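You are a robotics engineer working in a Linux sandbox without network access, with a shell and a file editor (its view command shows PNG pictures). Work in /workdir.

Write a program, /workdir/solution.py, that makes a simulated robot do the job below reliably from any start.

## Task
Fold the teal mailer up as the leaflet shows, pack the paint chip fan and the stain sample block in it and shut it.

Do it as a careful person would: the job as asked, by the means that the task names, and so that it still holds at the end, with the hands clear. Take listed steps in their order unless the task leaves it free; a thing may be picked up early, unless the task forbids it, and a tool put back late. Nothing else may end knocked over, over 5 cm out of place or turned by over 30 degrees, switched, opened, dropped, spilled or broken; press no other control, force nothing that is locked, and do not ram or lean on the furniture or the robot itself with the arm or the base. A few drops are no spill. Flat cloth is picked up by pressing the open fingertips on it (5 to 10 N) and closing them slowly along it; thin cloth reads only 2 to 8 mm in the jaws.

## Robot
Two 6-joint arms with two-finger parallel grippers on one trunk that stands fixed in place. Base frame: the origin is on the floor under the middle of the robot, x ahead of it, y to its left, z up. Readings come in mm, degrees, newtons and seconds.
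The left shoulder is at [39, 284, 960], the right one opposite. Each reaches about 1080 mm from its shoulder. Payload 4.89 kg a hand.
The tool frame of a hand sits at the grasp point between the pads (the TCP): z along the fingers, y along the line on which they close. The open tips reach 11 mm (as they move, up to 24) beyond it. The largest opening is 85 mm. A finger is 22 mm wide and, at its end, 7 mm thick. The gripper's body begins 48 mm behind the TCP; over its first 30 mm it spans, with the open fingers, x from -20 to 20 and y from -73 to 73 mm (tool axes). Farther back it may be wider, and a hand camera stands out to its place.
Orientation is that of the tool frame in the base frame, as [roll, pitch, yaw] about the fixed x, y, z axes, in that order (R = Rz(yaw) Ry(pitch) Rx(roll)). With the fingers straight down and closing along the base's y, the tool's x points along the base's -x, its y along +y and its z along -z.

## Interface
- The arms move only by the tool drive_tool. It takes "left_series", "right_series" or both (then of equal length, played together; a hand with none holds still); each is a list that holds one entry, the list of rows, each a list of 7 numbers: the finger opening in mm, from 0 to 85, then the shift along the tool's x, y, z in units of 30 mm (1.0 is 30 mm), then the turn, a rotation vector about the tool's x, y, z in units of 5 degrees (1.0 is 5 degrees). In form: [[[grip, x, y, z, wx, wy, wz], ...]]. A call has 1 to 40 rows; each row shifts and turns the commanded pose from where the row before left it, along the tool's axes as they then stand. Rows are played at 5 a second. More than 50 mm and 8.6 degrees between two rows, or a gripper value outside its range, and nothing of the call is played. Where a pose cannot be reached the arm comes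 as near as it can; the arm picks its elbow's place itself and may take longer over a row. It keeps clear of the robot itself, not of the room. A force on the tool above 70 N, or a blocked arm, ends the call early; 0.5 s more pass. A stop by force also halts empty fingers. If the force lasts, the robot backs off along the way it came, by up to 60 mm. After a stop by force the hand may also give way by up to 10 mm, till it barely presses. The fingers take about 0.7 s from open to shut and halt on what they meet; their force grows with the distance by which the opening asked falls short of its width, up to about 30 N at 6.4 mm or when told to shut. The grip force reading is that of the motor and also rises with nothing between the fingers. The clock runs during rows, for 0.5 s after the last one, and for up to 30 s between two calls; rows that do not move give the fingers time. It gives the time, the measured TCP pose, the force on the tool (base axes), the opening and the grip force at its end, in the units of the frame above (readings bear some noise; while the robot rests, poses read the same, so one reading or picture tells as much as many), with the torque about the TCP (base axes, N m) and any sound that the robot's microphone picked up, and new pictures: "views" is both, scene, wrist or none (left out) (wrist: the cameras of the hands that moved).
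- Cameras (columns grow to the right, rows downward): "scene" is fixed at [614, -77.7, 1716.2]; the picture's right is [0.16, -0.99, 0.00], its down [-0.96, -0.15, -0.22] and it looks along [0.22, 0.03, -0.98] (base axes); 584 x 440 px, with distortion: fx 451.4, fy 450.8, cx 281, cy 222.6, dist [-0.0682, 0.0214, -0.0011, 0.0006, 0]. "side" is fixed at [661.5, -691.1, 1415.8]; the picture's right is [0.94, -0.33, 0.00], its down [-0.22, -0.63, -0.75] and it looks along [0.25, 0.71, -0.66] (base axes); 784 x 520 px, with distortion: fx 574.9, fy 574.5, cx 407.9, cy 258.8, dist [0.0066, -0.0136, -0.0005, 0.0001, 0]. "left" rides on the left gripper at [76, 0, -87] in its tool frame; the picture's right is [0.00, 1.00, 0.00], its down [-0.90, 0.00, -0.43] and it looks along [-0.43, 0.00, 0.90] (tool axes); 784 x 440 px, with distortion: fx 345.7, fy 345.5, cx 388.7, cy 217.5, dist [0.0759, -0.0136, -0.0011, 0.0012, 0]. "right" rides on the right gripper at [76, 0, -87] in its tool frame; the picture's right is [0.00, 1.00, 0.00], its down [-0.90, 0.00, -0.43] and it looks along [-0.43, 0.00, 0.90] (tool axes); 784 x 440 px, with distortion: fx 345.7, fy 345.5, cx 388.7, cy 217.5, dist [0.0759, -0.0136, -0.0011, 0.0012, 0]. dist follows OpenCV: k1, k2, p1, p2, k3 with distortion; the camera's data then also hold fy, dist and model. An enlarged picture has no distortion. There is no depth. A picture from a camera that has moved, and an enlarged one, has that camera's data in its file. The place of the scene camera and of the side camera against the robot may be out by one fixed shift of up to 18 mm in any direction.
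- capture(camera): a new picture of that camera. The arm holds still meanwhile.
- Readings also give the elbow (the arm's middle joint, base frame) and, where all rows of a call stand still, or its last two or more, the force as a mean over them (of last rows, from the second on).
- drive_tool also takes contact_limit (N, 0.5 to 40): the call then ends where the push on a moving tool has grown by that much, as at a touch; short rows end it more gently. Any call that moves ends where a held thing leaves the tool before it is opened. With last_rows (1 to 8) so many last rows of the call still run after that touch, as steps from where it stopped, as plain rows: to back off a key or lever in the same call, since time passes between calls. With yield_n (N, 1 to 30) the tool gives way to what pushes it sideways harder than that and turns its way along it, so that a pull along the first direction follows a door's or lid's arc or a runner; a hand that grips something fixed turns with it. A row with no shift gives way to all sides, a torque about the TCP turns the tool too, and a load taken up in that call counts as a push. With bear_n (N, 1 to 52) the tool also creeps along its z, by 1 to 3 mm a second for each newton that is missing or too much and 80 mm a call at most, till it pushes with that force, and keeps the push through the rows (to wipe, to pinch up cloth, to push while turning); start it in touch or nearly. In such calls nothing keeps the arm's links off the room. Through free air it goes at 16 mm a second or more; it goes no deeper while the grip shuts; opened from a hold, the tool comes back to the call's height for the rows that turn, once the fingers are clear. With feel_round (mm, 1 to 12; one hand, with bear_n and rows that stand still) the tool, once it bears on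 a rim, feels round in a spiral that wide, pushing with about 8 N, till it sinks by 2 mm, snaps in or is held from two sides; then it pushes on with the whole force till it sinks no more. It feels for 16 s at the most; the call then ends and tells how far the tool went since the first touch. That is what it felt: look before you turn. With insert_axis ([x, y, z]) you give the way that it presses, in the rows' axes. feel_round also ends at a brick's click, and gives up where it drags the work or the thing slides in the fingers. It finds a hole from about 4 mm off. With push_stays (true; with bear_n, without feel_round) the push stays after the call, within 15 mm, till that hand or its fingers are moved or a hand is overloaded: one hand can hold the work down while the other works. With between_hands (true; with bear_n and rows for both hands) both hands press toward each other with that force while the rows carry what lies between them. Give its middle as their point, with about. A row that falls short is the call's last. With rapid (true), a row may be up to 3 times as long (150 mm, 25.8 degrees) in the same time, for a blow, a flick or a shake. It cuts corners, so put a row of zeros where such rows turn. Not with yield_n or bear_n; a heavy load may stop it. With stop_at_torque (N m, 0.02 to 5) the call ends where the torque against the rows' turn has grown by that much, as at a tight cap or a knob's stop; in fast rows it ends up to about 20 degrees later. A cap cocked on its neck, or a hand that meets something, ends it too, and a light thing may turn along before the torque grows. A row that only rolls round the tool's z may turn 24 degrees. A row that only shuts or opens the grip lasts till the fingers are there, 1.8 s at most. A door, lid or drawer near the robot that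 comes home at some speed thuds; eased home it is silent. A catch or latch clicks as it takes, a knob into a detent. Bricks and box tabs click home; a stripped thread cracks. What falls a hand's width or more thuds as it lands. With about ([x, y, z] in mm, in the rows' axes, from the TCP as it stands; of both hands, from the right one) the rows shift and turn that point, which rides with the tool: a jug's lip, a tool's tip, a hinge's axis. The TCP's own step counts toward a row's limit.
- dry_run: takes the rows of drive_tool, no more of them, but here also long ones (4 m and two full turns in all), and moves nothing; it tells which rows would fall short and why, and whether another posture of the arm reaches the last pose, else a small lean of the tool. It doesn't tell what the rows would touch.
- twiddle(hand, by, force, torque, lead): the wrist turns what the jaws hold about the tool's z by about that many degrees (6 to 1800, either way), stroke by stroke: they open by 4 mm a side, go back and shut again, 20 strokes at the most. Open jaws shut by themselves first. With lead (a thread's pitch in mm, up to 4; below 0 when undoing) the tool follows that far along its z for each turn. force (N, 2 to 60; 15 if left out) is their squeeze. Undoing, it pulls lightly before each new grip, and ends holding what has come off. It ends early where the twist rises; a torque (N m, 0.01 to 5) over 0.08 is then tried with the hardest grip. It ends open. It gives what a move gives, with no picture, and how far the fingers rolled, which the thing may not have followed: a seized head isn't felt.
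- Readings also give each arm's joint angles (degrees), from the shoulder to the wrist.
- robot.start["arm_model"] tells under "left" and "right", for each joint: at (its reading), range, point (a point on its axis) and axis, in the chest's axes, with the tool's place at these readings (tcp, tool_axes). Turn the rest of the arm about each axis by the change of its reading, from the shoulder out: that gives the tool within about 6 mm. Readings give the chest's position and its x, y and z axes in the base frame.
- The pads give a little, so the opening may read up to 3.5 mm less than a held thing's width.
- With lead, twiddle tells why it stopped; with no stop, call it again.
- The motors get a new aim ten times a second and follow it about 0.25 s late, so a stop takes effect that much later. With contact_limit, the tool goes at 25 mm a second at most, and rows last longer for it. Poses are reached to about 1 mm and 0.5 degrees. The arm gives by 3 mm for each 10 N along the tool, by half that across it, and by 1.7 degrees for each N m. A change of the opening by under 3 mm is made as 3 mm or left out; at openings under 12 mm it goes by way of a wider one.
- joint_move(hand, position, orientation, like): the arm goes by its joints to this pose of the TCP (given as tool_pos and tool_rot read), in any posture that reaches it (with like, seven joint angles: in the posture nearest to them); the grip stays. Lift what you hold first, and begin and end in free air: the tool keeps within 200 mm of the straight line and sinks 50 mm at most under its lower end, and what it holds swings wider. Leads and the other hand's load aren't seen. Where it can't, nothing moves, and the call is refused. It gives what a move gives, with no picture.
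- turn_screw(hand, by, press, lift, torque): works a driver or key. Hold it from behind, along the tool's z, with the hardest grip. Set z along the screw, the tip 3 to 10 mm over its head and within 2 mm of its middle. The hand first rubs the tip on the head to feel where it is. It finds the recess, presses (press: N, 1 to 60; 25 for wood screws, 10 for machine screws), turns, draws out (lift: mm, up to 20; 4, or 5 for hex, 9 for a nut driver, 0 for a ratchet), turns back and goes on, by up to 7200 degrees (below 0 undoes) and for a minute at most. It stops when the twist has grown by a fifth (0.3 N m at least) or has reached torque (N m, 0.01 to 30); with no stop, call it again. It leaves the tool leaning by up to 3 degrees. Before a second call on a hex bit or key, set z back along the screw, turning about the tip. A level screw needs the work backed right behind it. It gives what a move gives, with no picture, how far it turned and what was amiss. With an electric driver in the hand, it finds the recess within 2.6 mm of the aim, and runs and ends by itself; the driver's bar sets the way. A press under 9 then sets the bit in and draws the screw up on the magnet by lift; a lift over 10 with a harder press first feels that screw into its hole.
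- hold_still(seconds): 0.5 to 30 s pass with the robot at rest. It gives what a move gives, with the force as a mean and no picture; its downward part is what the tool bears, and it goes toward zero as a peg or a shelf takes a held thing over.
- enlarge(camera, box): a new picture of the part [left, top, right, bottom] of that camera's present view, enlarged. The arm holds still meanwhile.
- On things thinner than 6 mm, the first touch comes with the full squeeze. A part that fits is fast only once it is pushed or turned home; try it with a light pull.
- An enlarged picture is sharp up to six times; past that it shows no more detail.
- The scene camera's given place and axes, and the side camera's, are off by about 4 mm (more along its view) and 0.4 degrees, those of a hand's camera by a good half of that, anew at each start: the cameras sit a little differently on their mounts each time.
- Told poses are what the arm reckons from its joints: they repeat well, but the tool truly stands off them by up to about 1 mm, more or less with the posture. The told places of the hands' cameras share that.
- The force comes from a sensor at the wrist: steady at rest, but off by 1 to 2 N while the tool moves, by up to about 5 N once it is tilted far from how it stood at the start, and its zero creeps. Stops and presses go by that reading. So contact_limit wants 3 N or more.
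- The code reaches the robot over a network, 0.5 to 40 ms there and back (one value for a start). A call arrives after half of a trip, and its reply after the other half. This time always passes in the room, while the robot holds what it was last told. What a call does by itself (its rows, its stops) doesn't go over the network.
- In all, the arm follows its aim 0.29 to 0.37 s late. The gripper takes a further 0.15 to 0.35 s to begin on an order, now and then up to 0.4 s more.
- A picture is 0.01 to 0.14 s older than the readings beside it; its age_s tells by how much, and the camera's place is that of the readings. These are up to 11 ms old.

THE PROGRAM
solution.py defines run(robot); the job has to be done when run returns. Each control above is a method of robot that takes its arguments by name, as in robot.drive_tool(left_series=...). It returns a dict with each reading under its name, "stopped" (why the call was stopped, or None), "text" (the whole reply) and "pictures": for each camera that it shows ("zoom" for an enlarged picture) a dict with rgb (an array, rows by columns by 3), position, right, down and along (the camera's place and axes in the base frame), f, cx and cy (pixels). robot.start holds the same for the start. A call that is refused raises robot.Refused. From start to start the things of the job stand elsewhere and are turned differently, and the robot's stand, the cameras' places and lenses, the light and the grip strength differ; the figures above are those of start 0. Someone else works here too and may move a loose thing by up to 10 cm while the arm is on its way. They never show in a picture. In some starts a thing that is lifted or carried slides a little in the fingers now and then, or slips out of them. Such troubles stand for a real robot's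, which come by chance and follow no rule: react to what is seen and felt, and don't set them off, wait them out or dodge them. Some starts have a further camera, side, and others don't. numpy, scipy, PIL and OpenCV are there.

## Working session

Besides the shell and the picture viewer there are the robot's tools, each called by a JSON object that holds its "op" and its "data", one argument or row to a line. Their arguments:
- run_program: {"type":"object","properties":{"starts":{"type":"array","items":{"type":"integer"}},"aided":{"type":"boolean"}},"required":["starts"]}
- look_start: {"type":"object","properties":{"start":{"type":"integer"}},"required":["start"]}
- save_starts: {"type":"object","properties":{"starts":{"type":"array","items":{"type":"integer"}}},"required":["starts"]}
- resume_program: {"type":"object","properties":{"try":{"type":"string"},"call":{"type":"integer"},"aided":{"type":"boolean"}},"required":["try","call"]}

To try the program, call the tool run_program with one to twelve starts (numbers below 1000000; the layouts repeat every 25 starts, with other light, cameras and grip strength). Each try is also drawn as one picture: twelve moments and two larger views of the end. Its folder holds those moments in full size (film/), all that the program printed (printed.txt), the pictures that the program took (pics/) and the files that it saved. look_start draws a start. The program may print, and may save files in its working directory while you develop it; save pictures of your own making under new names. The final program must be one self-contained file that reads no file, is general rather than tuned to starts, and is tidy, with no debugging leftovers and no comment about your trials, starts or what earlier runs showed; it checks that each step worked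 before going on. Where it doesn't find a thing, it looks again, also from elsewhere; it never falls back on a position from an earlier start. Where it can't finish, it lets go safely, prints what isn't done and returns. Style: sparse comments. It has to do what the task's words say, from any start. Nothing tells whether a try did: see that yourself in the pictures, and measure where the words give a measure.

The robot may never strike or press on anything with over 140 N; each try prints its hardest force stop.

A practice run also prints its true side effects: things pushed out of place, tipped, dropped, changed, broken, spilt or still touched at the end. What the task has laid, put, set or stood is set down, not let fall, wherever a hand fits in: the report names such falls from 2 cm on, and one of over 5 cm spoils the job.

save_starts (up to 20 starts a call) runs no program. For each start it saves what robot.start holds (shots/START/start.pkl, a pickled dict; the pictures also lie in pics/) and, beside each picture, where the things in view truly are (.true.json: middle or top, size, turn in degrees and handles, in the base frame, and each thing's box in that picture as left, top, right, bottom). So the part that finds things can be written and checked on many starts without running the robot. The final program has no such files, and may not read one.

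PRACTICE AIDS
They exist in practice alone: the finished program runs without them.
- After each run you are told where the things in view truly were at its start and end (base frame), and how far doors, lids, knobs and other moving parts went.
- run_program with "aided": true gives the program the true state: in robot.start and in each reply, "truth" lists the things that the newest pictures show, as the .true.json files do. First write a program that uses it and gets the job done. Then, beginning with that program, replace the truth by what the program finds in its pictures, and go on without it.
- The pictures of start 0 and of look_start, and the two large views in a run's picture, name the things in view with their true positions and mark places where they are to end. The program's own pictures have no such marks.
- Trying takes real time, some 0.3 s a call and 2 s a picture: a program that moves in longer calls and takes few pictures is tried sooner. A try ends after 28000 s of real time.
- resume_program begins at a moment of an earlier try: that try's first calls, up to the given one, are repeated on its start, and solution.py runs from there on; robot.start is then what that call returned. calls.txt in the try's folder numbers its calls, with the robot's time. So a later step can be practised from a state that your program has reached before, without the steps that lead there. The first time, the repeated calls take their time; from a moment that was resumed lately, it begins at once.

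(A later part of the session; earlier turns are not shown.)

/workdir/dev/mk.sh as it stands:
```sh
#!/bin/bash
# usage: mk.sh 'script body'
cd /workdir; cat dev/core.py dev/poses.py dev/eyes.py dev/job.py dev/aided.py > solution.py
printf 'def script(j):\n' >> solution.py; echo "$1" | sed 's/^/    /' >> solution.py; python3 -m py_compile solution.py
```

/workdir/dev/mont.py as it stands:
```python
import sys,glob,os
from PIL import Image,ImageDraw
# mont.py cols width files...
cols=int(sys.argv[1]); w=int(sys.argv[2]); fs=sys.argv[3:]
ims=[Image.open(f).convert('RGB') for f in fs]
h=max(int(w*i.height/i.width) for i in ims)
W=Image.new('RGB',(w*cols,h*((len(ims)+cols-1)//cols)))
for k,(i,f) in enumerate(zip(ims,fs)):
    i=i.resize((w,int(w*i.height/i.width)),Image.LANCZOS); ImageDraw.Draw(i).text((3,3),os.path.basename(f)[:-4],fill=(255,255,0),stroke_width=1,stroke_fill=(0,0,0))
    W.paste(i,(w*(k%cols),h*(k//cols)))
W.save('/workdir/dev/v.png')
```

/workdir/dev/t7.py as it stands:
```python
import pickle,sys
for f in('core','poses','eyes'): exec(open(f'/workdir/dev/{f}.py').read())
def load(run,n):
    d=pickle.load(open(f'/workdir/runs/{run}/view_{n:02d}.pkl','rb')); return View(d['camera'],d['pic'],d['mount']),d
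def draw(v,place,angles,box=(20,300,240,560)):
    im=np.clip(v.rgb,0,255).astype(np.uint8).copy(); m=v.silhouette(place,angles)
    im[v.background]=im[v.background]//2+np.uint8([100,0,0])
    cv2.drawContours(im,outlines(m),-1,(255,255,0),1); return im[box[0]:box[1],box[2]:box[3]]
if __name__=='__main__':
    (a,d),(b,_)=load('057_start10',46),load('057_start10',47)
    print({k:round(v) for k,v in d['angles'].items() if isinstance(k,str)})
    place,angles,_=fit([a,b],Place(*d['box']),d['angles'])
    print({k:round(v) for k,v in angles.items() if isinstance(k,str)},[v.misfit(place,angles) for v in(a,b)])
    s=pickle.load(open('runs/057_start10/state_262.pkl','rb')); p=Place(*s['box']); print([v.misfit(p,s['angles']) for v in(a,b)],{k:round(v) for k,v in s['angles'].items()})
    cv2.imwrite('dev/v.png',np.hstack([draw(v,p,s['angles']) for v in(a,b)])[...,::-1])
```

{"op": "resume_program", "data": {
  "try": "060_start122",
  "call": 164,
  "aided": true
}}

```text
start 122: the program ran to its end; ended at 667 s after 110 calls; force stops 0; side effects: stain sample block was let fall 2 cm into its place; picture: runs/070_start122/film.png
truly, at the start (base frame, mm): teal mailer middle [814.0, 236.0, 723.0], turned -52.0 degrees; paint chip fan middle [725.0, 543.0, 731.0], turned 0.0 degrees; teal mailer inside top [817.0, 238.0, 725.0], turned -52.0 degrees; stain sample block middle [830.0, -197.0, 731.0], turned 59.0 degrees; teal mailer right front ear middle [820.0, 97.0, 723.0], turned to -0.0 degrees (shut 90.0, open 0.0); teal mailer left inner wall middle [694.0, 388.0, 723.0], turned to -0.0 degrees (shut 90.0, open 0.0); teal mailer left wall top middle [715.0, 361.0, 723.0], turned to -0.0 degrees (shut 90.0, open 0.0); teal mailer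 left front ear middle [680.0, 274.0, 723.0], turned to -0.0 degrees (shut 90.0, open 0.0); teal mailer front wall middle [749.0, 184.0, 723.0], turned to 0.0 degrees (shut 90.0, open 0.0); teal mailer left outer wall middle [736.0, 334.0, 723.0], turned to -0.0 degrees (shut 90.0, open 0.0); teal mailer left back ear middle [808.0, 375.0, 723.0], turned to 0.0 degrees (shut 90.0, open 0.0); teal mailer right outer wall middle [891.0, 138.0, 723.0], turned to -0.0 degrees (shut 90.0, open 0.0); teal mailer right wall top middle [913.0, 110.0, 723.0], turned to -0.0 degrees (shut 90.0, open 0.0); teal mailer right inner wall middle [934.0, 84.0, 723.0], turned to -0.0 degrees (shut 90.0, open 0.0); teal mailer left lid wing middle [878.0, 420.0, 723.0], turned to 0.0 degrees (shut 90.0, open 0.0)
truly, at the end (base frame, mm): teal mailer middle [678.0, 18.0, 723.0], turned -93.0 degrees; paint chip fan middle [676.0, 17.0, 734.0], turned -94.0 degrees; teal mailer inside top [682.0, 18.0, 725.0], turned -93.0 degrees; stain sample block middle [673.0, -138.0, 731.0], turned 105.0 degrees; teal mailer left lid wing middle [750.0, 120.0, 834.0], turned to 8.1 degrees (shut 90.0, open 0.0); teal mailer right lid wing middle [744.0, -90.0, 833.0], turned to -1.2 degrees (shut 90.0, open 0.0); teal mailer tuck flap middle [775.0, 14.0, 906.0], turned to 0.1 degrees (shut 90.0, open 0.0); teal mailer left wall top middle [682.0, 108.0, 786.0], turned to 93.3 degrees (shut 90.0, open 0.0); teal mailer right wall top middle [674.0, -72.0, 786.0], turned to 92.4 degrees (shut 90.0, open 0.0); teal mailer lid middle [748.0, 15.0, 833.0], turned to -20.0 degrees (shut 90.0, open 0.0); teal mailer left outer wall middle [682.0, 111.0, 755.0], turned to 89.6 degrees (shut 90.0,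 open 0.0); teal mailer left inner wall middle [682.0, 104.0, 755.0], turned to 86.0 degrees (shut 90.0, open 0.0); teal mailer left back ear middle [711.0, 107.0, 754.0], turned to 89.4 degrees (shut 90.0, open 0.0); teal mailer right outer wall middle [674.0, -75.0, 755.0], turned to 89.6 degrees (shut 90.0, open 0.0); teal mailer right inner wall middle [674.0, -68.0, 756.0], turned to 87.0 degrees (shut 90.0, open 0.0); teal mailer right back ear middle [703.0, -73.0, 754.0], turned to 89.4 degrees (shut 90.0, open 0.0)
truly, parts that move: teal mailer right front ear turns from 90 (shut) to 0 (open) degrees: -0 at the start, -0 to 89.4 on the way, 89.4 at the end; teal mailer left inner wall turns from 90 (shut) to 0 (open) degrees: -0 at the start, -0 to 86 on the way, 86 at the end; teal mailer left wall top turns from 90 (shut) to 0 (open) degrees: -0 at the start, -0 to 93.4 on the way, 93.3 at the end; teal mailer left front ear turns from 90 (shut) to 0 (open) degrees: -0 at the start, -0 to 89.4 on the way, 89.4 at the end; teal mailer front wall turns from 90 (shut) to 0 (open) degrees: 0 at the start, 0 to 89.3 on the way, 89.3 at the end; teal mailer left outer wall turns from 90 (shut) to 0 (open) degrees: -0 at the start, -0 to 89.6 on the way, 89.6 at the end; teal mailer left back ear turns from 90 (shut) to 0 (open) degrees: 0 at the start, 0 to 89.4 on the way, 89.4 at the end; teal mailer right outer wall turns from 90 (shut) to 0 (open) degrees: -0 at the start, -0 to 89.6 on the way, 89.6 at the end
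TROUBLE pack the stain sample block the right hand missed its hold
```

```bash
cd /workdir && cat runs/070_start122/log.txt; sed -n 1,8p runs/068_start440/calls.txt | cut -c1-220; ls runs/068_start440 runs/068_start440/film
```

```text
[166 t438] closely paint chip fan 0.57 err [-1.  2.] -1
[168 t440] closely paint chip fan 0.63 err [-2.  1.] -1
[171 t445] pinch 42.4 40N|[0 0] 0 L=-20
  (172) paint chip fan went 553 to z77
  (173) paint chip fan went 71 to z77
  (174) paint chip fan went 43 to z39
dropped at (-70, 12, 0): [-49.7   5.6  48.6] yaw -90.0 tilt 37
[176 t457] trouble slip|[0 0] 0 L=-20
[182 t471] == pack the paint chip fan (off [0 0] -0; )|[0 0] 0 L=-20
[182 t471] in tray paint chip fan 0.40 lean 0.64 [-55.3   6.   41.9]|[0 0] 0 L=-20
[185 t482] pinch 42.4 39N|[-1  1] 1 L=-20
  (186) paint chip fan went 65 to z81
  (187) paint chip fan went 120 to z77
  (188) paint chip fan went 41 to z38
dropped at (-120, 0, 5): [-130.    -5.6   47.6] yaw -89.0 tilt 40
[190 t491] trouble slip|[0 1] 1 L=-20
[196 t501] misfit 0.064|[0 1] 1 L=-20
[196 t501] misfit 0.064|[0 1] 1 L=-20
[196 t501] misfit 0.064|[0 1] 1 L=-20
[196 t501] misfit 0.064|[0 1] 1 L=-20
[199 t507] misfit 0.025|[0 1] 1 L=-20
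[199 t507] == pack the paint chip fan (off [0 2] 0; )|[ 0 -2] 0 L=-20
[199 t507] in tray paint chip fan 0.26 lean 0.53 [-123.8   -6.    40.8]|[ 0 -2] 0 L=-20
[202 t516] pinch 42.4 40N|[ 0 -1] 0 L=-20
  (203) paint chip fan went 137 to z82
  (204) paint chip fan went 49 to z33
  (205) paint chip fan went 16 to z17
[205 t526] placed|[ 0 -1] 0 L=-20
  (206) paint chip fan went 14 to z3
packed: [-0.1  1.5 12.7] yaw -91.0 tilt 0
[211 t533] == pack the paint chip fan (off [1 3] 0; )|[0 0] 0 L=-20
[211 t533] in tray paint chip fan 0.58 lean 0.21 [-31.7  -7.3  34.3]|[0 0] 0 L=-20
[213 t542] closely stain sample block 0.74 err [-2. -0.] 0
[215 t544] closely stain sample block 0.72 err [-3. -1.] 0
[218 t551] pinch 50.0 40N|[0 0] 0 L=-20
  (219) stain sample block went 265 to z78
  (220) stain sample block went 66 to z78
  (221) stain sample block went 31 to z48
dropped at (65, -10, 0): [55.2 -8.5 57.6] yaw 91.0 tilt 31
[223 t562] trouble slip|[0 0] 0 L=-20
[229 t575] == pack the stain sample block (off [0 0] -0; )|[0 0] 0 L=-20
[229 t575] in tray stain sample block 0.48 lean 0.67 [59.5 -8.  49.8]|[0 0] 0 L=-20
[232 t586] pinch 50.4 40N|[0 0] 0 L=-20
  (233) stain sample block went 64 to z82
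  (234) stain sample block went 108 to z77
  (235) stain sample block went 50 to z38
dropped at (108, 0, 0): [128.3 -24.9  47.7] yaw 122.0 tilt 41
[237 t594] trouble slip|[-1  0] 0 L=-20
[243 t603] misfit 0.039|[-1  0] 0 L=-20
[243 t603] misfit 0.039|[-1  0] 0 L=-20
[243 t603] misfit 0.039|[-1  0] 0 L=-20
[243 t603] misfit 0.039|[-1  0] 0 L=-20
[246 t609] misfit 0.091|[-1  0] 0 L=-20
[246 t609] misfit 0.091|[-1  0] 0 L=-20
[246 t609] misfit 0.091|[-1  0] 0 L=-20
[246 t609] misfit 0.091|[-1  0] 0 L=-20
[249 t615] misfit 0.025|[-1  0] 0 
[249 t615] == pack the stain sample block (off [-1  4] -0; )|[ 0 -4] 0 
[249 t615] in tray stain sample block 0.07 lean 0.44 [121.9 -14.   38.8]|[ 0 -4] 0 
  (252) stain sample block went 14 to z34
[252 t625] pinch 0.0 29N|[-16  -2] -3 L=-20
[252 t625] trouble the right hand missed its hold|[-16  -2] -3 L=-20
[257 t632] misfit 0.035|[-16  -2] -3 L=-20
[257 t632] misfit 0.035|[-16  -2] -3 L=-20
[257 t632] misfit 0.035|[-16  -2] -3 L=-20
[257 t632] misfit 0.035|[-16  -2] -3 L=-20
[260 t638] misfit 0.090|[-16  -2] -3 L=-20
[260 t638] misfit 0.090|[-16  -2] -3 L=-20
[260 t638] misfit 0.090|[-16  -2] -3 L=-20
[260 t638] misfit 0.090|[-16  -2] -3 L=-20
[263 t643] misfit 0.026|[-16  -2] -3 
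[263 t643] == pack the stain sample block (off [-15   0] -3; )|[-1 -1] 0 
[263 t643] in tray stain sample block 0.05 lean 0.46 [133.9   5.4  34.4]|[-1 -1] 0 
  (265) stain sample block went 36 to z1
[266 t653] pinch 0.0 33N|[-4  0] 0 L=-20
[266 t653] trouble the right hand missed its hold|[-4  0] 0 L=-20
[271 t660] == pack the stain sample block (off [-3  0] -0; rBE~82/89)|[0 0] 0 L=-20
[271 t660] in tray stain sample block 0.04 lean 0.25 [136.7 -12.8  33.1]|[0 0] 0 L=-20
[274 t667] locate stain sample block 0.70 err [-2.  1.] 0
TROUBLE pack the stain sample block the right hand missed its hold
1 0.1 s capture
2 5.2 s drive_tool
3 5.2 s capture
4 5.4 s capture
5 10.9 s drive_tool
6 10.9 s capture
7 11.1 s capture
8 14.0 s drive_tool
runs/068_start440:
calls.txt
film
film.png
pics
printed.txt
solution.py

runs/068_start440/film:
00_0s.png
01_29s.png
02_64s.png
03_107s.png
04_135s.png
05_199s.png
06_250s.png
07_356s.png
08_442s.png
09_609s.png
10_721s.png
11_802s.png
```

View /workdir/runs/070_start122/film.png

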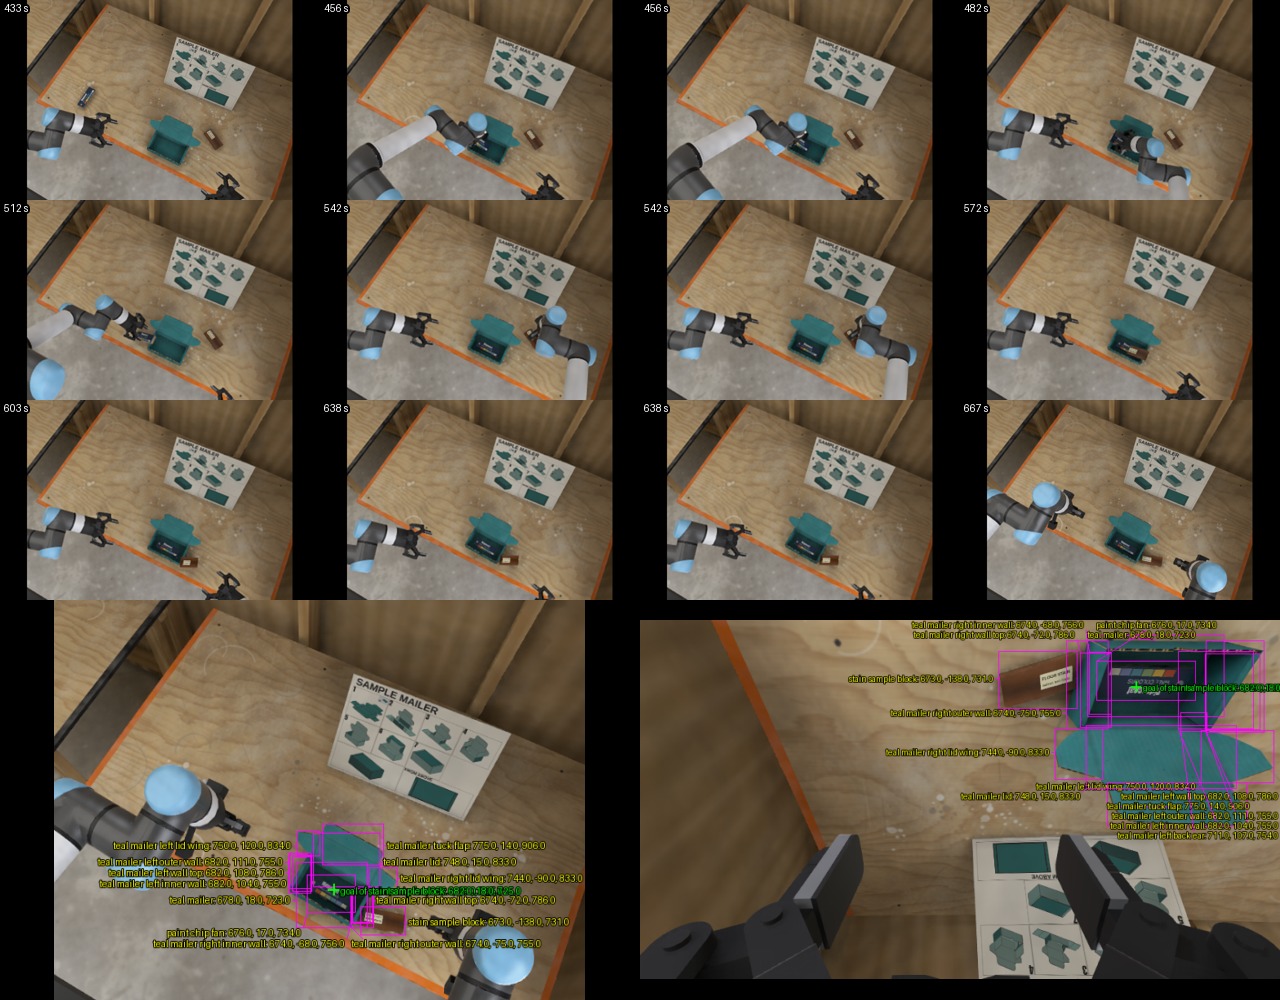

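```bash
cd /workdir && cat dev/eyes.py; cat dev/t11.py
```

```text
# ---------------------------------------------------------------- seeing

WOOD = np.float32([180, 150, 110])
TAPE = 25
SLABS = {name: np.array([(*p, z) for p in panel[3] for z in (0, CARD)]) for name, panel in PANELS.items()}
CREASES = list(PANELS)[1:]
BLANK_AREA = sum(cv2.contourArea(np.float32(panel[3])) for panel in PANELS.values())
BLANK_MIDDLE = np.array([0, 53.6, 0])
OPEN_FINGERS = [(np.array([(x, s * y, z) for x in xs for y in ys for z in zs]) - CAMERA)
                @ np.array([[0, 1, 0], [-0.9, 0, -0.43], [-0.43, 0, 0.9]]).T
                for xs, ys, zs in (((-15, 15), (37, 62), (15, -40)), ((-24, 24), (22, 80), (-33, -55))) for s in HAND]


def greenness(rgb):
    """Zero for wood and for grey, high for teal, below zero for walnut."""
    return rgb @ np.float32([-0.57, 1, -0.43])


def morph(mask, operation, size):
    disc = cv2.getStructuringElement(cv2.MORPH_ELLIPSE, (size, size))
    return cv2.morphologyEx(mask.astype(np.uint8), operation, disc) > 0


def outlines(mask):
    found, _ = cv2.findContours(mask.astype(np.uint8), cv2.RETR_EXTERNAL, cv2.CHAIN_APPROX_NONE)
    return sorted(found, key=cv2.contourArea, reverse=True)


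def sample(image, pixels, beyond=0):
    return map_coordinates(image, pixels.T[::-1], float, order=1, cval=beyond)


class View:
    """An undistorted picture, its colours scaled so that the bench always looks alike."""

    def __init__(self, camera, picture, mount):
        self.camera, self.mount = camera, mount
        self.lens = np.array([[picture["f"], 0, picture["cx"]], [0, picture.get("fy", picture["f"]), picture["cy"]], Z])
        self.position = np.array(picture["position"], float)
        self.axes = np.array([picture[axis] for axis in ("right", "down", "along")], float)
        rgb, dist = np.float32(picture["rgb"]), np.array(picture.get("dist", [0] * 5), float)
        self.seen = cv2.undistort(np.ones(rgb.shape[:2], np.float32), self.lens, dist) > 0.99
        if camera in HAND.values():
            self.seen &= ~self.covered(map(self.pixels, OPEN_FINGERS))
        rgb = cv2.GaussianBlur(cv2.undistort(rgb, self.lens, dist), (0, 0), 0.7)
        r, g, b = rgb.transpose(2, 0, 1)
        wood = self.seen & (r > g) & (g > b) & (g > 0.65 * r) & (b < 0.8 * r) & (b > 0.4 * r) & (r > 60)
        self.rgb = rgb * (WOOD / np.median(rgb[wood], axis=0) if wood.sum() > 2000 else 1)
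        green, light = greenness(self.rgb), self.rgb.mean(2) + 8
        peak = cv2.dilate(cv2.blur(green, (3, 3)), np.ones((5, 5)))
        teal = (green > 0.1 * light) & (green > np.minimum(0.5 * peak, 0.3 * light)) & (peak > 4)
        teal = morph(cv2.medianBlur(teal.astype(np.uint8), 3), cv2.MORPH_CLOSE, 3)
        self.outside = np.where(teal, 0.5 - distance_transform_edt(teal), distance_transform_edt(~teal) - 0.5)
        self.patches = cv2.connectedComponents(morph(teal & self.seen, cv2.MORPH_CLOSE, 7).astype(np.uint8))[1]
        self.background = ~binary_fill_holes(teal | (light < 85) & morph(self.seen, cv2.MORPH_ERODE, 5)) & self.seen

    def ignore_beyond(self, x, bench):
        """Leave out the far part of the bench, where the leaflet shows teal mailers of its own."""
        rays = self.rays(np.dstack(np.indices(self.seen.shape)[::-1]))
        near = rays[..., 0] * (self.position[2] - bench) < -rays[..., 2] * (x - self.position[0])
        self.seen, self.background, self.patches = self.seen & near, self.background & near, self.patches * near

    def rays(self, pixels):
        return np.insert(pixels, 2, 1, axis=-1) @ np.linalg.inv(self.lens).T @ self.axes

    def pixels(self, points):
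        return (points @ self.lens.T)[..., :2] / np.maximum(points[..., 2:], 1)

    def project(self, points, mount=None):
        mount = self.mount if mount is None else mount
        return self.pixels(((points - self.position) @ self.axes.T - mount[:3]) @ cv2.Rodrigues(np.radians(mount[3:]))[0])

    def covered(self, polygons):
        mask = np.zeros(self.seen.shape, np.uint8)
        for polygon in polygons:
            cv2.fillConvexPoly(mask, cv2.convexHull(np.int32(np.clip(polygon, -9000, 9000) * 8)), 1, shift=3)
        return mask > 0

    def silhouette(self, place, angles):
        slabs = [SLABS[name] @ R.T + t for name, (R, t) in panel_frames(angles).items()]
        return self.covered(self.project(place.point(slab)) for slab in slabs)

    def contour(self, place, angles):
        """The points of the panels' rims that stand against the background: their panels and flat places."""
        hidden, numbers, chosen = self.silhouette(place, angles) | ~self.seen, [], []
        for number, (name, (R, t)) in enumerate(panel_frames(angles).items()):
            points, directions = RIMS[name]
            facing = unit(self.position - place.point(R @ points.mean(0) + t)) @ place.R @ R[:, 2]
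            points = points + Z * CARD * (facing > 0)
            here, ahead = (self.project(place.point(p @ R.T + t)) for p in (points, points + directions))
            normal = (ahead - here)[:, ::-1] * [1, -1]
            normal /= np.linalg.norm(normal, axis=1, keepdims=True) + 1e-9
            normal *= np.sign(((here - here.mean(0)) * normal).sum(1, keepdims=True))
            free = (sample(self.seen, here - 3 * normal) > 0.9) & (abs(facing) > 0.2)
            for step in (4, 6):
                free &= sample(hidden, here + step * normal, 1) < 0.1
            numbers += [number] * free.sum()
            chosen.append(points[free])
        return np.array(numbers, int), np.vstack(chosen)

    def patch(self, model):
        """The patch of teal that lies most on and round this silhouette."""
        counts = np.bincount(self.patches[morph(model, cv2.MORPH_DILATE, 31)], minlength=2)
        return self.patches == 1 + counts[1:].argmax()

    def misfit(self, place, angles):
        """The share of this mailer's silhouette by which it clearly differs from the picture."""
        model = self.silhouette(place, angles)
        wrong = (self.patch(model) & ~model) | (model & self.background)
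        return (morph(wrong, cv2.MORPH_OPEN, 7).sum() + 1) / ((model & self.seen).sum() + 1)

    def from_above(self, xs, ys, height):
        """A level plane as a picture, its rows along x; what is not seen is NaN."""
        grid = np.stack(np.broadcast_arrays(xs, ys[:, None], height), -1)
        rgb = np.float32(np.where(self.seen[..., None], self.rgb, np.nan))
        return cv2.remap(rgb, np.float32(self.project(grid)), None, cv2.INTER_LINEAR, borderValue=[np.nan] * 3)


def fit(views, place, angles, bend=5.0, lift=0.3, calibrate=False):
    """Draw the mailer's contour onto the teal in the views by its place, its creases and the cameras' mounts."""
    creases = CREASES if bend else []
    cameras = sorted({view.camera for view in views}) if calibrate else []
    start = np.array([*place.origin, place.yaw, *(angles.get(name, 0.0) for name in creases), *[0] * 6 * len(cameras)])
    spread = np.array([50, 50, lift, 20, *[bend] * len(creases), *([2.0] * 3 + [0.2] * 3) * len(cameras)])

    def unpack(x):
        return Place(x[:3], x[3]), dict(zip(creases, x[4:])), dict(zip(cameras, x[4 + len(creases):].reshape(-1, 6)))

    def gaps(x, contours):
        place, angles, mounts = unpack(x)
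        R, t = map(np.array, zip(*panel_frames(angles).values()))
        rims = [place.point(np.einsum("nij,nj->ni", R[k], flat) + t[k]) for k, flat in contours]
        return np.concatenate([sample(view.outside, view.project(points, mounts.get(view.camera)))
                               for view, points in zip(views, rims)])

    x, probe = start.copy(), np.minimum(spread, 4) / 4
    for width in (10, 8, 6, 4, 3, 2, 1.5, 1, 1, 1):
        contours = [view.contour(*unpack(x)[:2]) for view in views]
        gap = gaps(x, contours)
        slope = np.array([gaps(x + d, contours) - gaps(x - d, contours) for d in np.diag(probe)]).T / (2 * probe)
        weight = 0.5 / (1 + (gap / width) ** 2) ** 2
        x -= np.linalg.solve(slope.T * weight @ slope + np.diag(spread ** -2.0),
                             slope.T * weight @ gap + (x - start) / spread ** 2)
    return unpack(x)


def search(views, place, angles):
    """Shift the mailer and swing its creases, one by one, until it covers the teal best."""
    patches = [view.patch(view.silhouette(place, angles)) for view in views]

    def cost(place, tried):
        wrong = sum(np.count_nonzero(np.where(view.silhouette(place, tried), view.background, patch))
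                    for view, patch in zip(views, patches))
        return wrong + 3 * sum(abs(tried.get(name, 0) - angles.get(name, 0)) for name in CREASES)

    best = dict(angles)
    for step in (24, 10, 4, 2):
        moves = np.vstack([np.zeros(3), np.diag([1, 1, 0.4]), -np.diag([1, 1, 0.4])]) * step
        for _ in range(12):
            nearby = [Place(place.origin + [x, y, 0], place.yaw + turn) for x, y, turn in moves]
            place = min(nearby, key=lambda p: cost(p, best))
            if place is nearby[0]:
                break
        for name in CREASES:
            values = best.get(name, 0) + np.arange(-4, 5) * step
            values = values[(values > -45) & (values < 135)]
            best[name] = min(values, key=lambda a: cost(place, {**best, name: a}), default=0)
    return place, best


def find_blank(view):
    """The flat blank's place from its shape alone; its size in the picture tells its height."""
    found = []
    for outline in outlines(view.patches > 0)[:3]:
        rays = view.rays(outline[:, 0])
        shape = cv2.moments(np.float32(1000 * rays[:, :2] / np.maximum(-rays[:, 2:], 0.1)))
        if shape["m00"] < BLANK_AREA / 3:
            continue
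        middle = view.position + np.sqrt(BLANK_AREA / shape["m00"]) * np.array(
            [shape["m10"] / shape["m00"], shape["m01"] / shape["m00"], -1000])
        patch = view.patches == view.patches[tuple(outline[0, 0, ::-1])]
        place = min((Place(middle - rot(Z, yaw) @ BLANK_MIDDLE, yaw) for yaw in range(0, 360, 5)),
                    key=lambda p: np.count_nonzero(view.silhouette(p, {}) ^ patch))
        for _ in range(2):
            place = fit([view], place, {}, bend=0, lift=80)[0]
        gap = sample(view.outside, view.project(place.point(view.contour(place, {})[1])))
        if np.count_nonzero(abs(gap) < 1.5) > 150:
            found.append(place)
    return found[0] if found else None


def find_edge(views, bench):
    """How far ahead the bench begins, from the orange tape along its edge; the cameras must be over the bench."""
    middles = []
    for view in views:
        xs = np.arange(view.position[0] - 400, view.position[0], 0.5)
        r, g, b = view.from_above(xs, np.arange(-450, 450, 5.0), bench).transpose(2, 0, 1)
        tape = (r > 90) & (g < 0.72 * r) & (b < 0.5 * r)
        middles += [xs[row].mean() for row in tape if 20 < row.sum() < 46 and np.ptp(xs[row]) < 24]
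    return float(np.median(middles)) - TAPE / 2 if len(middles) > 20 else None


def likeness(good, rgb):
    """From 0 to 1, how much each pixel has this thing's colour: navy or walnut."""
    r, _, b = np.moveaxis(rgb + 4, -1, 0)
    green = greenness(rgb) / (rgb.mean(-1) + 8)
    if good is FAN:
        like = (b / r - 0.75) / 0.6 * (green < 0.09) * (b < r + 45 + 50 * (b < 140))
    else:
        like = (-green - 0.02) / 0.07 * (b < 1.05 * r)
    return np.float32(np.clip(np.nan_to_num(like), 0, 1))


def template(good, offsets):
    """Weights for places round a thing's middle: its colour should fill the outline and end there."""
    beyond = (abs(offsets) - [good.length / 2, good.width / 2]).max(-1)
    body, ring = np.clip(0.5 - beyond / 5, 0, 1), np.clip(np.minimum(beyond, 13 - beyond) / 3, 0, 1)
    return np.float32(body / body.sum() - ring / ring.sum())


def find_good(views, good, xs, ys, floor):
    """The best match for a thing that lies flat within these bounds: how well it matches, and its place."""
    def match(view, xs, ys, turns, grain):
        xs, ys = (np.arange(low - 80, high + 80, grain) for low, high in (xs, ys))
        like, margin = likeness(good, view.from_above(xs, ys, floor + GOOD_HEIGHT - 2)), int(80 / grain)
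        for strip in ((1, 2 * margin), (2 * margin, 1)):
            like -= cv2.morphologyEx(like, cv2.MORPH_OPEN, np.ones(strip))
        offsets = np.stack([*np.meshgrid(*[np.arange(-margin, margin + 1) * grain] * 2)], -1)
        best = []
        for turn in turns:
            scores = cv2.matchTemplate(like, template(good, offsets @ rot(Z, turn)[:2, :2]), cv2.TM_CCORR)
            _, score, _, (column, row) = cv2.minMaxLoc(scores)
            best.append((score, xs[column + margin], ys[row + margin], turn))
        return max(best)

    found = []
    for view in views:
        _, x, y, turn = match(view, xs, ys, range(0, 180, 10), 3.0)
        score, x, y, turn = match(view, (x - 8, x + 8), (y - 8, y + 8), range(turn - 8, turn + 9), 1.0)
        place = Place([x, y, floor], turn)
        corners = [(a * (good.length / 2 + 4), b * (good.width / 2 + 4), GOOD_HEIGHT)
                   for a in (-1, 0, 1) for b in (-1, 1)]
        found.append((score * (1 if sample(view.seen, view.project(place.point(corners))).all() else 0.4), place))
    return max(found, key=lambda pair: pair[0])


def find_leaning(views, good, tray, floor):
    """The best match for a thing that leans on a side wall; its middle lies `offset` down the slope from there."""
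    grid = np.array(list(product(range(-78, 79, 3), range(-38, 39, 2), [GOOD_HEIGHT - 2])))
    weights, found = template(good, grid[:, :2]), []
    for s, view in zip(HAND, views):
        like = likeness(good, view.rgb)
        for wall, offset, turn in product(HAND, range(14, good.length // 2 + 1, 4), range(-15, 16, 5)):
            drop = WALL_HEIGHT - (floor if wall != s else 0)
            R = rot(Z, turn) @ rot(Y, s * np.degrees(np.arcsin(drop / (offset + good.length / 2))))
            for y in range(-30, 31, 2):
                middle = [wall * 90 + s * 5, y, WALL_HEIGHT] + R @ X * s * offset
                score = sample(like, view.project(tray.point(middle + grid @ R.T))) @ weights
                found.append((score, Leaning(s, R, middle, offset)))
    return max(found, key=lambda pair: pair[0])
import glob,time
exec(open('/workdir/dev/t7.py').read().split("if __name__")[0])
from multiprocessing import Pool
def one(a):
    run,c=a
    caps=[l.split()[0] for l in open(f'/workdir/runs/{run}/calls.txt') if 'capture' in l]
    s=pickle.load(open(f'/workdir/runs/{run}/state_{c:03d}.pkl','rb')); box=Place(*s['box'])
    return a
def views_of(run):
    ds=[(int(f[-6:-4]),pickle.load(open(f,'rb'))) for f in sorted(glob.glob(f'/workdir/runs/{run}/view_*'))]
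    out=[]
    for (n,a),(m,b) in zip(ds,ds[1:]):
        if a['camera']=='right' and b['camera']=='left' and a['step'].startswith('pack') and abs(a['pic']['position'][1])>200 and a['pic']['position'][2]-a['bench']<400 and a['pic']['position'][2]-a['bench']>370: out.append((run,n))
    return out
def test(a):
    run,n=a; (v,d),(w,e)=load(run,n),load(run,n+1); good=FAN if 'fan' in d['step'] else BLOCK; floor=CARD+(18 if good is BLOCK else 0)
    T={**d['T'],**e['T']}
    if good.name not in T: return None
    box=fit([v,w],Place(*d['box']),d['angles'])[0]; t=time.time()
    sc,L=find_leaning([v,w],good,box,floor); t=time.time()-t
    fs,fp=find_good([v,w],good,*(box.origin[:2,None]+[-40,40]),d['bench']+floor)
    c=L.middle+L.R@Z*9; tc=box.local(T[good.name]['centre'])
    return f"{run[:3]}/{n} {good.name[:5]} true {tc.round()} t{T[good.name].get('tilt')} | lean {sc:.2f} err {(c-tc).round()} t{np.degrees(np.arccos(L.R[2,2])):.0f} y{np.degrees(np.arctan2(L.R[1,0],L.R[0,0])):.0f} | flat {fs:.2f} {box.local(fp.origin)[:2].round()} {t:.1f}s"
jobs=[j for r in sys.argv[1:] for j in views_of(r)[:5]]
with Pool(4) as p: print('\n'.join(filter(None,p.map(test,jobs))))
```

```bash
cd /workdir && paste <(awk '{print $1,$2,$4}' runs/068_start440/calls.txt) <(awk '{print $1,$2,$4}' runs/069_start440/calls.txt) | sed -n 1,300p | awk '{printf "%s:%s%s/%s%s  ", $1,$2,substr($3,1,1),$5,substr($6,1,1)} NR%8==0{print ""}'; ls runs/068_start440/pics | tr '\n' ' '
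```

```text
1:0.1c/0.1c  2:5.2d/5.2d  3:5.2c/5.3c  4:5.4c/5.4c  5:10.9d/11.0d  6:10.9c/11.0c  7:11.1c/11.1c  8:14.0d/14.0d  
9:14.0c/14.0c  10:14.1c/14.2c  11:16.9d/16.9d  12:16.9c/16.9c  13:17.0c/17.0c  14:22.4d/22.4d  15:22.4c/22.4c  16:22.5c/22.5c  
17:24.6d/24.6d  18:26.9d/26.8d  19:28.9d/28.7d  20:37.7d/37.4d  21:38.8d/38.5d  22:40.5d/40.2d  23:48.2d/47.9d  24:48.2c/48.0c  
25:48.3c/48.1c  26:56.0d/55.6d  27:58.0d/57.6d  28:60.3d/59.9d  29:64.2d/64.7d  30:66.3d/66.8d  31:68.5d/69.0d  32:75.4d/75.9d  
33:79.8d/79.4d  34:81.6d/81.3d  35:84.4d/83.4d  36:86.7d/85.7d  37:94.8d/93.7d  38:94.8c/93.8c  39:94.9c/93.8c  40:99.4d/98.2d  
41:101.3d/100.3d  42:103.7d/102.6d  43:107.2d/107.0d  44:113.7d/113.6d  45:117.5d/116.5d  46:120.9d/119.8d  47:123.2d/122.1d  48:127.8d/126.7d  
49:127.8c/126.8c  50:128.0c/126.9c  51:133.8d/132.6d  52:135.1d/134.1d  53:137.2d/136.2d  54:143.3d/142.1d  55:145.2d/144.0d  56:149.3d/148.2d  
57:149.4c/148.2c  58:149.5c/148.3c  59:155.5d/154.3d  60:157.7d/156.6d  61:160.0d/158.9d  62:164.9d/163.8d  63:167.1d/165.2d  64:171.7d/170.7d  
65:174.4d/173.4d  66:178.3d/177.3d  67:179.6d/178.6d  68:184.1d/183.2d  69:186.8d/185.9d  70:191.9d/191.0d  71:199.2d/198.3d  72:202.6d/201.6d  
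73:208.3d/207.3d  74:210.6d/209.6d  75:216.8d/215.9d  76:216.9c/215.9c  77:217.0c/216.0c  78:221.3d/220.5d  79:223.3d/222.4d  80:225.4d/224.5d  
81:229.5d/228.7d  82:233.4d/232.4d  83:235.9d/234.9d  84:237.4d/237.1d  85:239.8d/239.4d  86:241.3d/241.0d  87:243.3d/243.2d  88:245.1d/244.3d  
89:246.2d/246.1d  90:248.0d/247.8d  91:250.1d/248.7d  92:251.4d/250.8d  93:252.9d/252.1d  94:254.8d/253.6d  95:256.2d/257.3d  96:257.8d/259.8d  
97:261.5d/260.9d  98:263.9d/263.2d  99:265.0d/264.3d  100:267.4d/269.8d  101:268.5d/271.5d  102:274.0d/273.0d  103:275.9d/276.4d  104:277.5d/276.4c  
105:280.8d/276.5c  106:280.8c/282.5d  107:280.9c/284.6d  108:287.0d/286.9d  109:289.1d/292.8d  110:291.4d/294.1d  111:296.3d/299.0d  112:297.6d/302.1d  
113:302.5d/306.0d  114:306.6d/307.4d  115:310.5d/312.3d  116:311.8d/315.4d  117:316.7d/320.5d  118:319.8d/327.8d  119:324.9d/331.1d  120:332.2d/336.9d  
121:335.5d/339.2d  122:341.2d/345.4d  123:343.6d/345.5c  124:349.8d/345.6c  125:349.8c/351.4d  126:349.9c/353.0d  127:355.7d/354.9d  128:357.2d/359.0d  
129:359.0d/362.9d  130:363.1d/365.2d  131:367.0d/366.7d  132:369.3d/368.4d  133:371.5d/369.9d  134:373.2d/371.2d  135:375.1d/373.0d  136:377.0d/374.6d  
137:378.9d/375.5d  138:380.2d/377.5d  139:382.1d/380.5d  140:387.5d/381.8d  141:390.0d/383.3d  142:390.0c/385.2d  143:390.1c/386.5d  144:397.4d/388.0d  
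145:398.9d/391.7d  146:400.9d/394.3d  147:405.0d/395.4d  148:409.7d/397.9d  149:412.0d/399.1d  150:414.2d/404.6d  151:415.9d/406.3d  152:418.1d/407.8d  
153:419.4d/413.3d  154:420.6d/413.3c  155:422.4d/413.4c  156:424.1d/419.2d  157:426.3d/420.8d  158:427.6d/422.7d  159:429.1d/424.8d  160:431.0d/426.5d  
161:432.3d/432.2d  162:433.8d/432.2c  163:435.7d/432.3c  164:437.1d/438.7d  165:438.6d/438.7c  166:440.5d/440.8d  167:441.8d/440.8c  168:443.3d/442.7d  
169:445.2d/444.6d  170:446.5d/447.2d  171:448.0d/453.7d  172:450.1d/455.6d  173:453.1d/457.9d  174:454.6d/459.8d  175:456.5d/461.7d  176:457.8d/469.6d  
177:460.0d/469.7c  178:461.9d/469.8c  179:463.2d/476.6d  180:464.7d/476.6c  181:466.6d/478.6d  182:468.0d/478.7c  183:469.5d/479.9d  184:471.5d/481.8d  
185:472.8d/483.7d  186:474.3d/489.8d  187:478.0d/491.7d  188:480.7d/494.2d  189:481.8d/495.9d  190:484.4d/497.6d  191:485.5d/501.6d  192:491.0d/501.6c  
193:492.9d/501.7c  194:494.4d/510.9d  195:499.9d/513.7d  196:499.9c/516.0d  197:500.0c/519.7d  198:505.9d/521.0d  199:507.4d/526.2d  200:509.3d/529.7d  
201:511.6d/532.6d  202:513.5d/534.7d  203:519.2d/542.2d  204:519.2c/542.2c  205:519.3c/542.3c  206:525.8d/550.0d  207:525.8c/551.7d  208:527.8d/554.0d  
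209:527.9c/556.9d  210:529.8d/558.2d  211:531.7d/563.3d  212:534.3d/566.8d  213:540.8d/569.7d  214:542.7d/571.9d  215:545.0d/579.4d  216:546.9d/579.4c  
217:548.8d/579.5c  218:556.8d/587.0d  219:556.8c/589.2d  220:556.9c/591.5d  221:561.8d/599.7d  222:561.8c/601.7d  223:563.9d/604.2d  224:563.9c/607.8d  
225:565.2d/611.5d  226:567.1d/613.4d  227:569.0d/614.9d  228:575.1d/622.4d  229:577.0d/624.7d  230:579.5d/632.4d  231:581.2d/632.4c  232:582.9d/632.5c  
233:586.8d/639.9d  234:586.8c/642.2d  235:586.9c/644.5d  236:594.7d/649.6d  237:597.0d/651.1d  238:599.3d/655.0d  239:603.0d/657.8d  240:604.4d/662.9d  
241:609.5d/665.2d  242:613.0d/671.9d  243:615.9d/671.9c  244:617.8d/672.0c  245:624.5d/679.5d  246:624.6c/681.8d  247:624.7c/684.1d  248:632.3d/690.8d  
249:634.0d/695.5d  250:636.5d/697.7d  251:639.4d/702.9d  252:640.7d/705.8d  253:645.9d/713.1d  254:649.4d/715.4d  255:652.3d/722.1d  256:654.2d/722.1c  
257:661.7d/722.2c  258:661.8c/  259:661.9c/  260:669.3d/  261:671.6d/  262:673.9d/  263:681.2d/  264:683.8d/  
265:686.1d/  266:689.6d/  267:693.3d/  268:695.2d/  269:696.8d/  270:704.3d/  271:706.6d/  272:713.3d/  
273:713.3c/  274:713.4c/  275:720.9d/  276:723.0d/  277:725.4d/  278:730.5d/  279:732.0d/  280:735.9d/  
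281:738.6d/  282:743.7d/  283:746.0d/  284:752.8d/  285:752.8c/  286:752.9c/  287:760.3d/  288:762.7d/  
289:765.0d/  290:771.7d/  291:776.4d/  292:778.5d/  293:782.8d/  294:785.5d/  295:792.6d/  296:795.0d/  
297:801.7d/  298:801.7c/  299:801.8c/  000_left.json 000_left.png 000_right.json 000_right.png 000_scene.json 000_scene.png 000_side.json 000_side.png 001_scene.json 001_scene.png 004_right.json 004_right.png 005_left.json 005_left.png 008_right.json 008_right.png 009_left.json 009_left.png 011_right.json 011_right.png 012_left.json 012_left.png 015_right.json 015_right.png 016_left.json 016_left.png 019_right.json 019_right.png 020_left.json 020_left.png 031_right.json 031_right.png 032_left.json 032_left.png 051_right.json 051_right.png 052_left.json 052_left.png 067_right.json 067_right.png 068_left.json 068_left.png 077_right.json 077_right.png 078_left.json 078_left.png 102_right.json 102_right.png 103_left.json 103_left.png 137_right.json 137_right.png 138_left.json 138_left.png 159_right.json 159_right.png 160_left.json 160_left.png 178_right.json 178_right.png 179_left.json 179_left.png 237_right.json 237_right.png 238_left.json 238_left.png 246_right.json 246_right.png 247_left.json 247_left.png 249_left.json 249_left.png 251_left.json 251_left.png 262_right.json 262_right.png 263_left.json 263_left.png 265_right.json 265_right.png 267_right.json 267_right.png 278_right.json 278_right.png 279_left.json 279_left.png 291_right.json 291_right.png 292_left.json 292_left.png 304_right.json 304_right.png 305_left.json 305_left.png 320_right.json 320_right.png 321_left.json 321_left.png 333_right.json 333_right.png 334_left.json 334_left.png 348_right.json 348_right.png 349_left.json 349_left.png 
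```

```bash
cd /workdir && dev/mk.sh "r=j.robot.start; say(r['text'][:900]); j.robot.capture(camera='scene'); j.robot.capture(camera='right'); j.robot.capture(camera='left'); T=j.robot.ALL; say(short(true_angles(T))); b=true_box(T); say(f'{b.origin} {b.yaw}')
for s in HAND: m=j.arms.measured(s); say(f'{s} {b.local(m.p+m.R[:,2]*reach(m.w))} {m.w} {j.arms.force(s)@b.R}')"; python3 dev/mont.py 2 640 runs/068_start440/pics/159_right.png runs/068_start440/pics/160_left.png runs/068_start440/pics/178_right.png runs/068_start440/pics/179_left.png
```

```text
(no output)
```

View /workdir/dev/v.png

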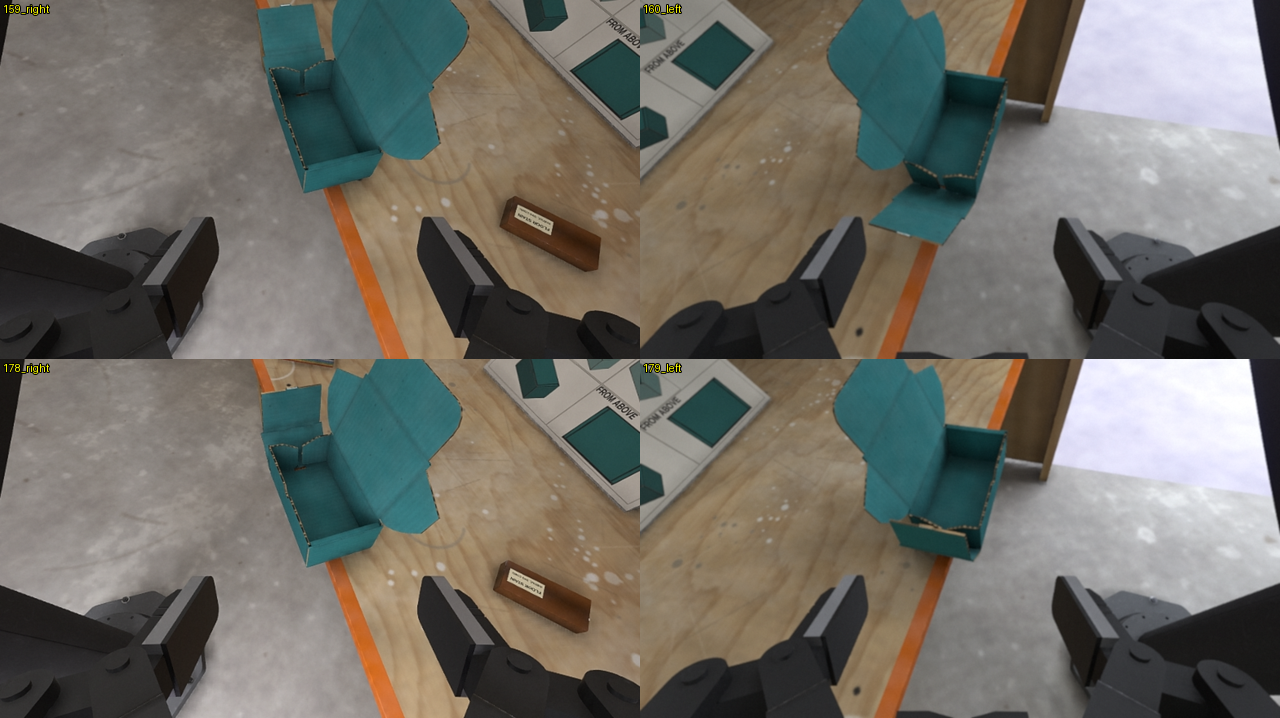

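{"op": "resume_program", "data": {
  "try": "068_start440",
  "call": 135,
  "aided": true
}}

```text
start 440: the program ran to its end; ended at 375 s after 3 calls; force stops 1, the hardest at 70 N; side effects: wj mailer right side is still touched; wj mailer right inner is still touched; wj mailer left side is still touched; wj mailer left inner is still touched; picture: runs/071_start440/film.png
truly, at the start (base frame, mm): teal mailer middle [798.0, 17.0, 723.0], turned 22.0 degrees; paint chip fan middle [690.0, 387.0, 731.0], turned 155.0 degrees; teal mailer inside top [797.0, 20.0, 725.0], turned 22.0 degrees; stain sample block middle [839.0, -242.0, 731.0], turned 131.0 degrees; teal mailer tuck flap middle [707.0, 241.0, 723.0], turned to -0.0 degrees (shut 90.0, open 0.0); teal mailer left inner wall middle [618.0, -56.0, 723.0], turned to -0.0 degrees (shut 90.0, open 0.0); teal mailer left lid wing middle [639.0, 129.0, 723.0], turned to 0.0 degrees (shut 90.0, open 0.0); teal mailer left front ear middle [724.0, -101.0, 723.0], turned to -0.0 degrees (shut 90.0, open 0.0); teal mailer left wall top middle [650.0, -43.0, 723.0], turned to -0.0 degrees (shut 90.0, open 0.0); teal mailer lid middle [736.0, 169.0, 723.0], turned to -0.0 degrees (shut 90.0, open 0.0); teal mailer left outer wall middle [682.0, -30.0, 723.0], turned to -0.0 degrees (shut 90.0, open 0.0); teal mailer right lid wing middle [834.0, 208.0, 723.0], turned to 0.0 degrees (shut 90.0, open 0.0); teal mailer left back ear middle [663.0, 50.0, 723.0], turned to 0.0 degrees (shut 90.0, open 0.0); teal mailer back wall middle [767.0, 94.0, 723.0], turned to -0.0 degrees (shut 90.0, open 0.0); teal mailer front wall middle [829.0, -60.0, 723.0], turned to 0.0 degrees (shut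 90.0, open 0.0); teal mailer right back ear middle [872.0, 135.0, 723.0], turned to 0.0 degrees (shut 90.0, open 0.0)
truly, at the end (base frame, mm): teal mailer middle [590.0, -2.0, 724.0], turned -91.0 degrees; paint chip fan middle [690.0, 387.0, 731.0], turned 155.0 degrees; teal mailer inside top [594.0, -2.0, 725.0], turned -91.0 degrees; stain sample block middle [839.0, -242.0, 731.0], turned 131.0 degrees; teal mailer right wall top middle [589.0, -91.0, 786.0], turned to 94.3 degrees (shut 90.0, open 0.0); teal mailer right inner wall middle [589.0, -88.0, 755.0], turned to 86.2 degrees (shut 90.0, open 0.0); teal mailer right outer wall middle [589.0, -95.0, 755.0], turned to 90.0 degrees (shut 90.0, open 0.0); teal mailer right front ear middle [560.0, -91.0, 753.0], turned to 89.5 degrees (shut 90.0, open 0.0); teal mailer left inner wall middle [591.0, 55.0, 795.0], turned to 9.7 degrees (shut 90.0, open 0.0); teal mailer left wall top middle [591.0, 88.0, 788.0], turned to 68.4 degrees (shut 90.0, open 0.0); teal mailer right back ear middle [618.0, -92.0, 754.0], turned to 89.5 degrees (shut 90.0, open 0.0); teal mailer left front ear middle [562.0, 89.0, 753.0], turned to 90.0 degrees (shut 90.0, open 0.0); teal mailer left outer wall middle [591.0, 92.0, 755.0], turned to 90.4 degrees (shut 90.0, open 0.0); teal mailer left back ear middle [620.0, 88.0, 754.0], turned to 90.0 degrees (shut 90.0, open 0.0); teal mailer front wall middle [539.0, -1.0, 755.0], turned to 90.5 degrees (shut 90.0, open 0.0); teal mailer right lid wing middle [658.0, -107.0, 833.0], turned to 0.0 degrees (shut 90.0, open 0.0)
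truly, parts that move: teal mailer tuck flap turns from 90 (shut) to 0 (open) degrees: -0 at the start, -0 to 0.1 on the way, 0.1 at the end; teal mailer left inner wall turns from 90 (shut) to 0 (open) degrees: -0 at the start, -0.5 to 12.2 on the way, 9.7 at the end; teal mailer left lid wing turns from 90 (shut) to 0 (open) degrees: 0 at the start, 0 to 29.2 on the way, 8.2 at the end; teal mailer left front ear turns from 90 (shut) to 0 (open) degrees: -0 at the start, -0 to 171.9 on the way, 90 at the end; teal mailer left wall top turns from 90 (shut) to 0 (open) degrees: -0 at the start, -0.4 to 68.5 on the way, 68.4 at the end; teal mailer lid turns from 90 (shut) to 0 (open) degrees: -0 at the start, -46.2 to -0 on the way, -20.1 at the end; teal mailer left outer wall turns from 90 (shut) to 0 (open) degrees: -0 at the start, -0.7 to 90.4 on the way, 90.4 at the end; teal mailer right lid wing turns from 90 (shut) to 0 (open) degrees: 0 at the start, 0 to 0 on the way, 0 at the end
DONE
```

```bash
cd /workdir && cat runs/071_start440/log.txt; ls runs/071_start440/pics; python3 dev/mont.py 2 640 $(ls runs/071_start440/pics/*.png | tail -3)
```

```text
clock: 375.1
left_tool_pos: [554.9, 71.3, 801.7]
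left_tool_rot: [-159.2, 0.2, -122.6]
left_ft_force: [-1.1, 1.2, 1.6]
left_wrist_torque: [-0.06, -0.02, 0.05]
left_width: 68.9
left_grasp_force: 1.7
left_joint angles: [20.7, 29.4, 0.0, 120.0, 169.7, 86.0, 78.8]
left_elbow: [252.1, 340.1, 1330.1]
right_tool_pos: [578.8, -90.9, 772.2]
right_tool_rot: [-179.9, 0.0, 179.5]
right_ft_force: [1.2, 0.0, 0.0]
right_wrist_torque: [-0.2, 0.07, -0.02]
right_width: 9.5
right_grasp_force: 37.3
right_joint angles: [19.8, 34.7, 0.0, 104.2, 138.9, 90.1, 20.3]
right_elbow: [284.9, -331.1, 1309.0]
left joints allow a turn about the tool's z of: [250.0, -90.0]
chest position: [0.0, -0.0, 960.1]
chest axes: [[1.0, 0.0, -0.0001], [0.0, 1.0, 0.0], [0.0001, 0.0, 1.0]]
stops so far: 1, the hardest at 70 N
stopped in row 4 (left hand): the force on the tool passed its limit at 70 N (the readings are from after the 
lT=68 lI=10
[590.   -2.  721.8] -90.57293869768347
1 [ 89.1 -10.3  26. ] 9.5 [-0.   1.2  0. ]
-1 [-69.8 -30.8  64.2] 68.9 [-1.2 -1.1  1.6]
173_scene.json
173_scene.png
174_right.json
174_right.png
175_left.json
175_left.png
```

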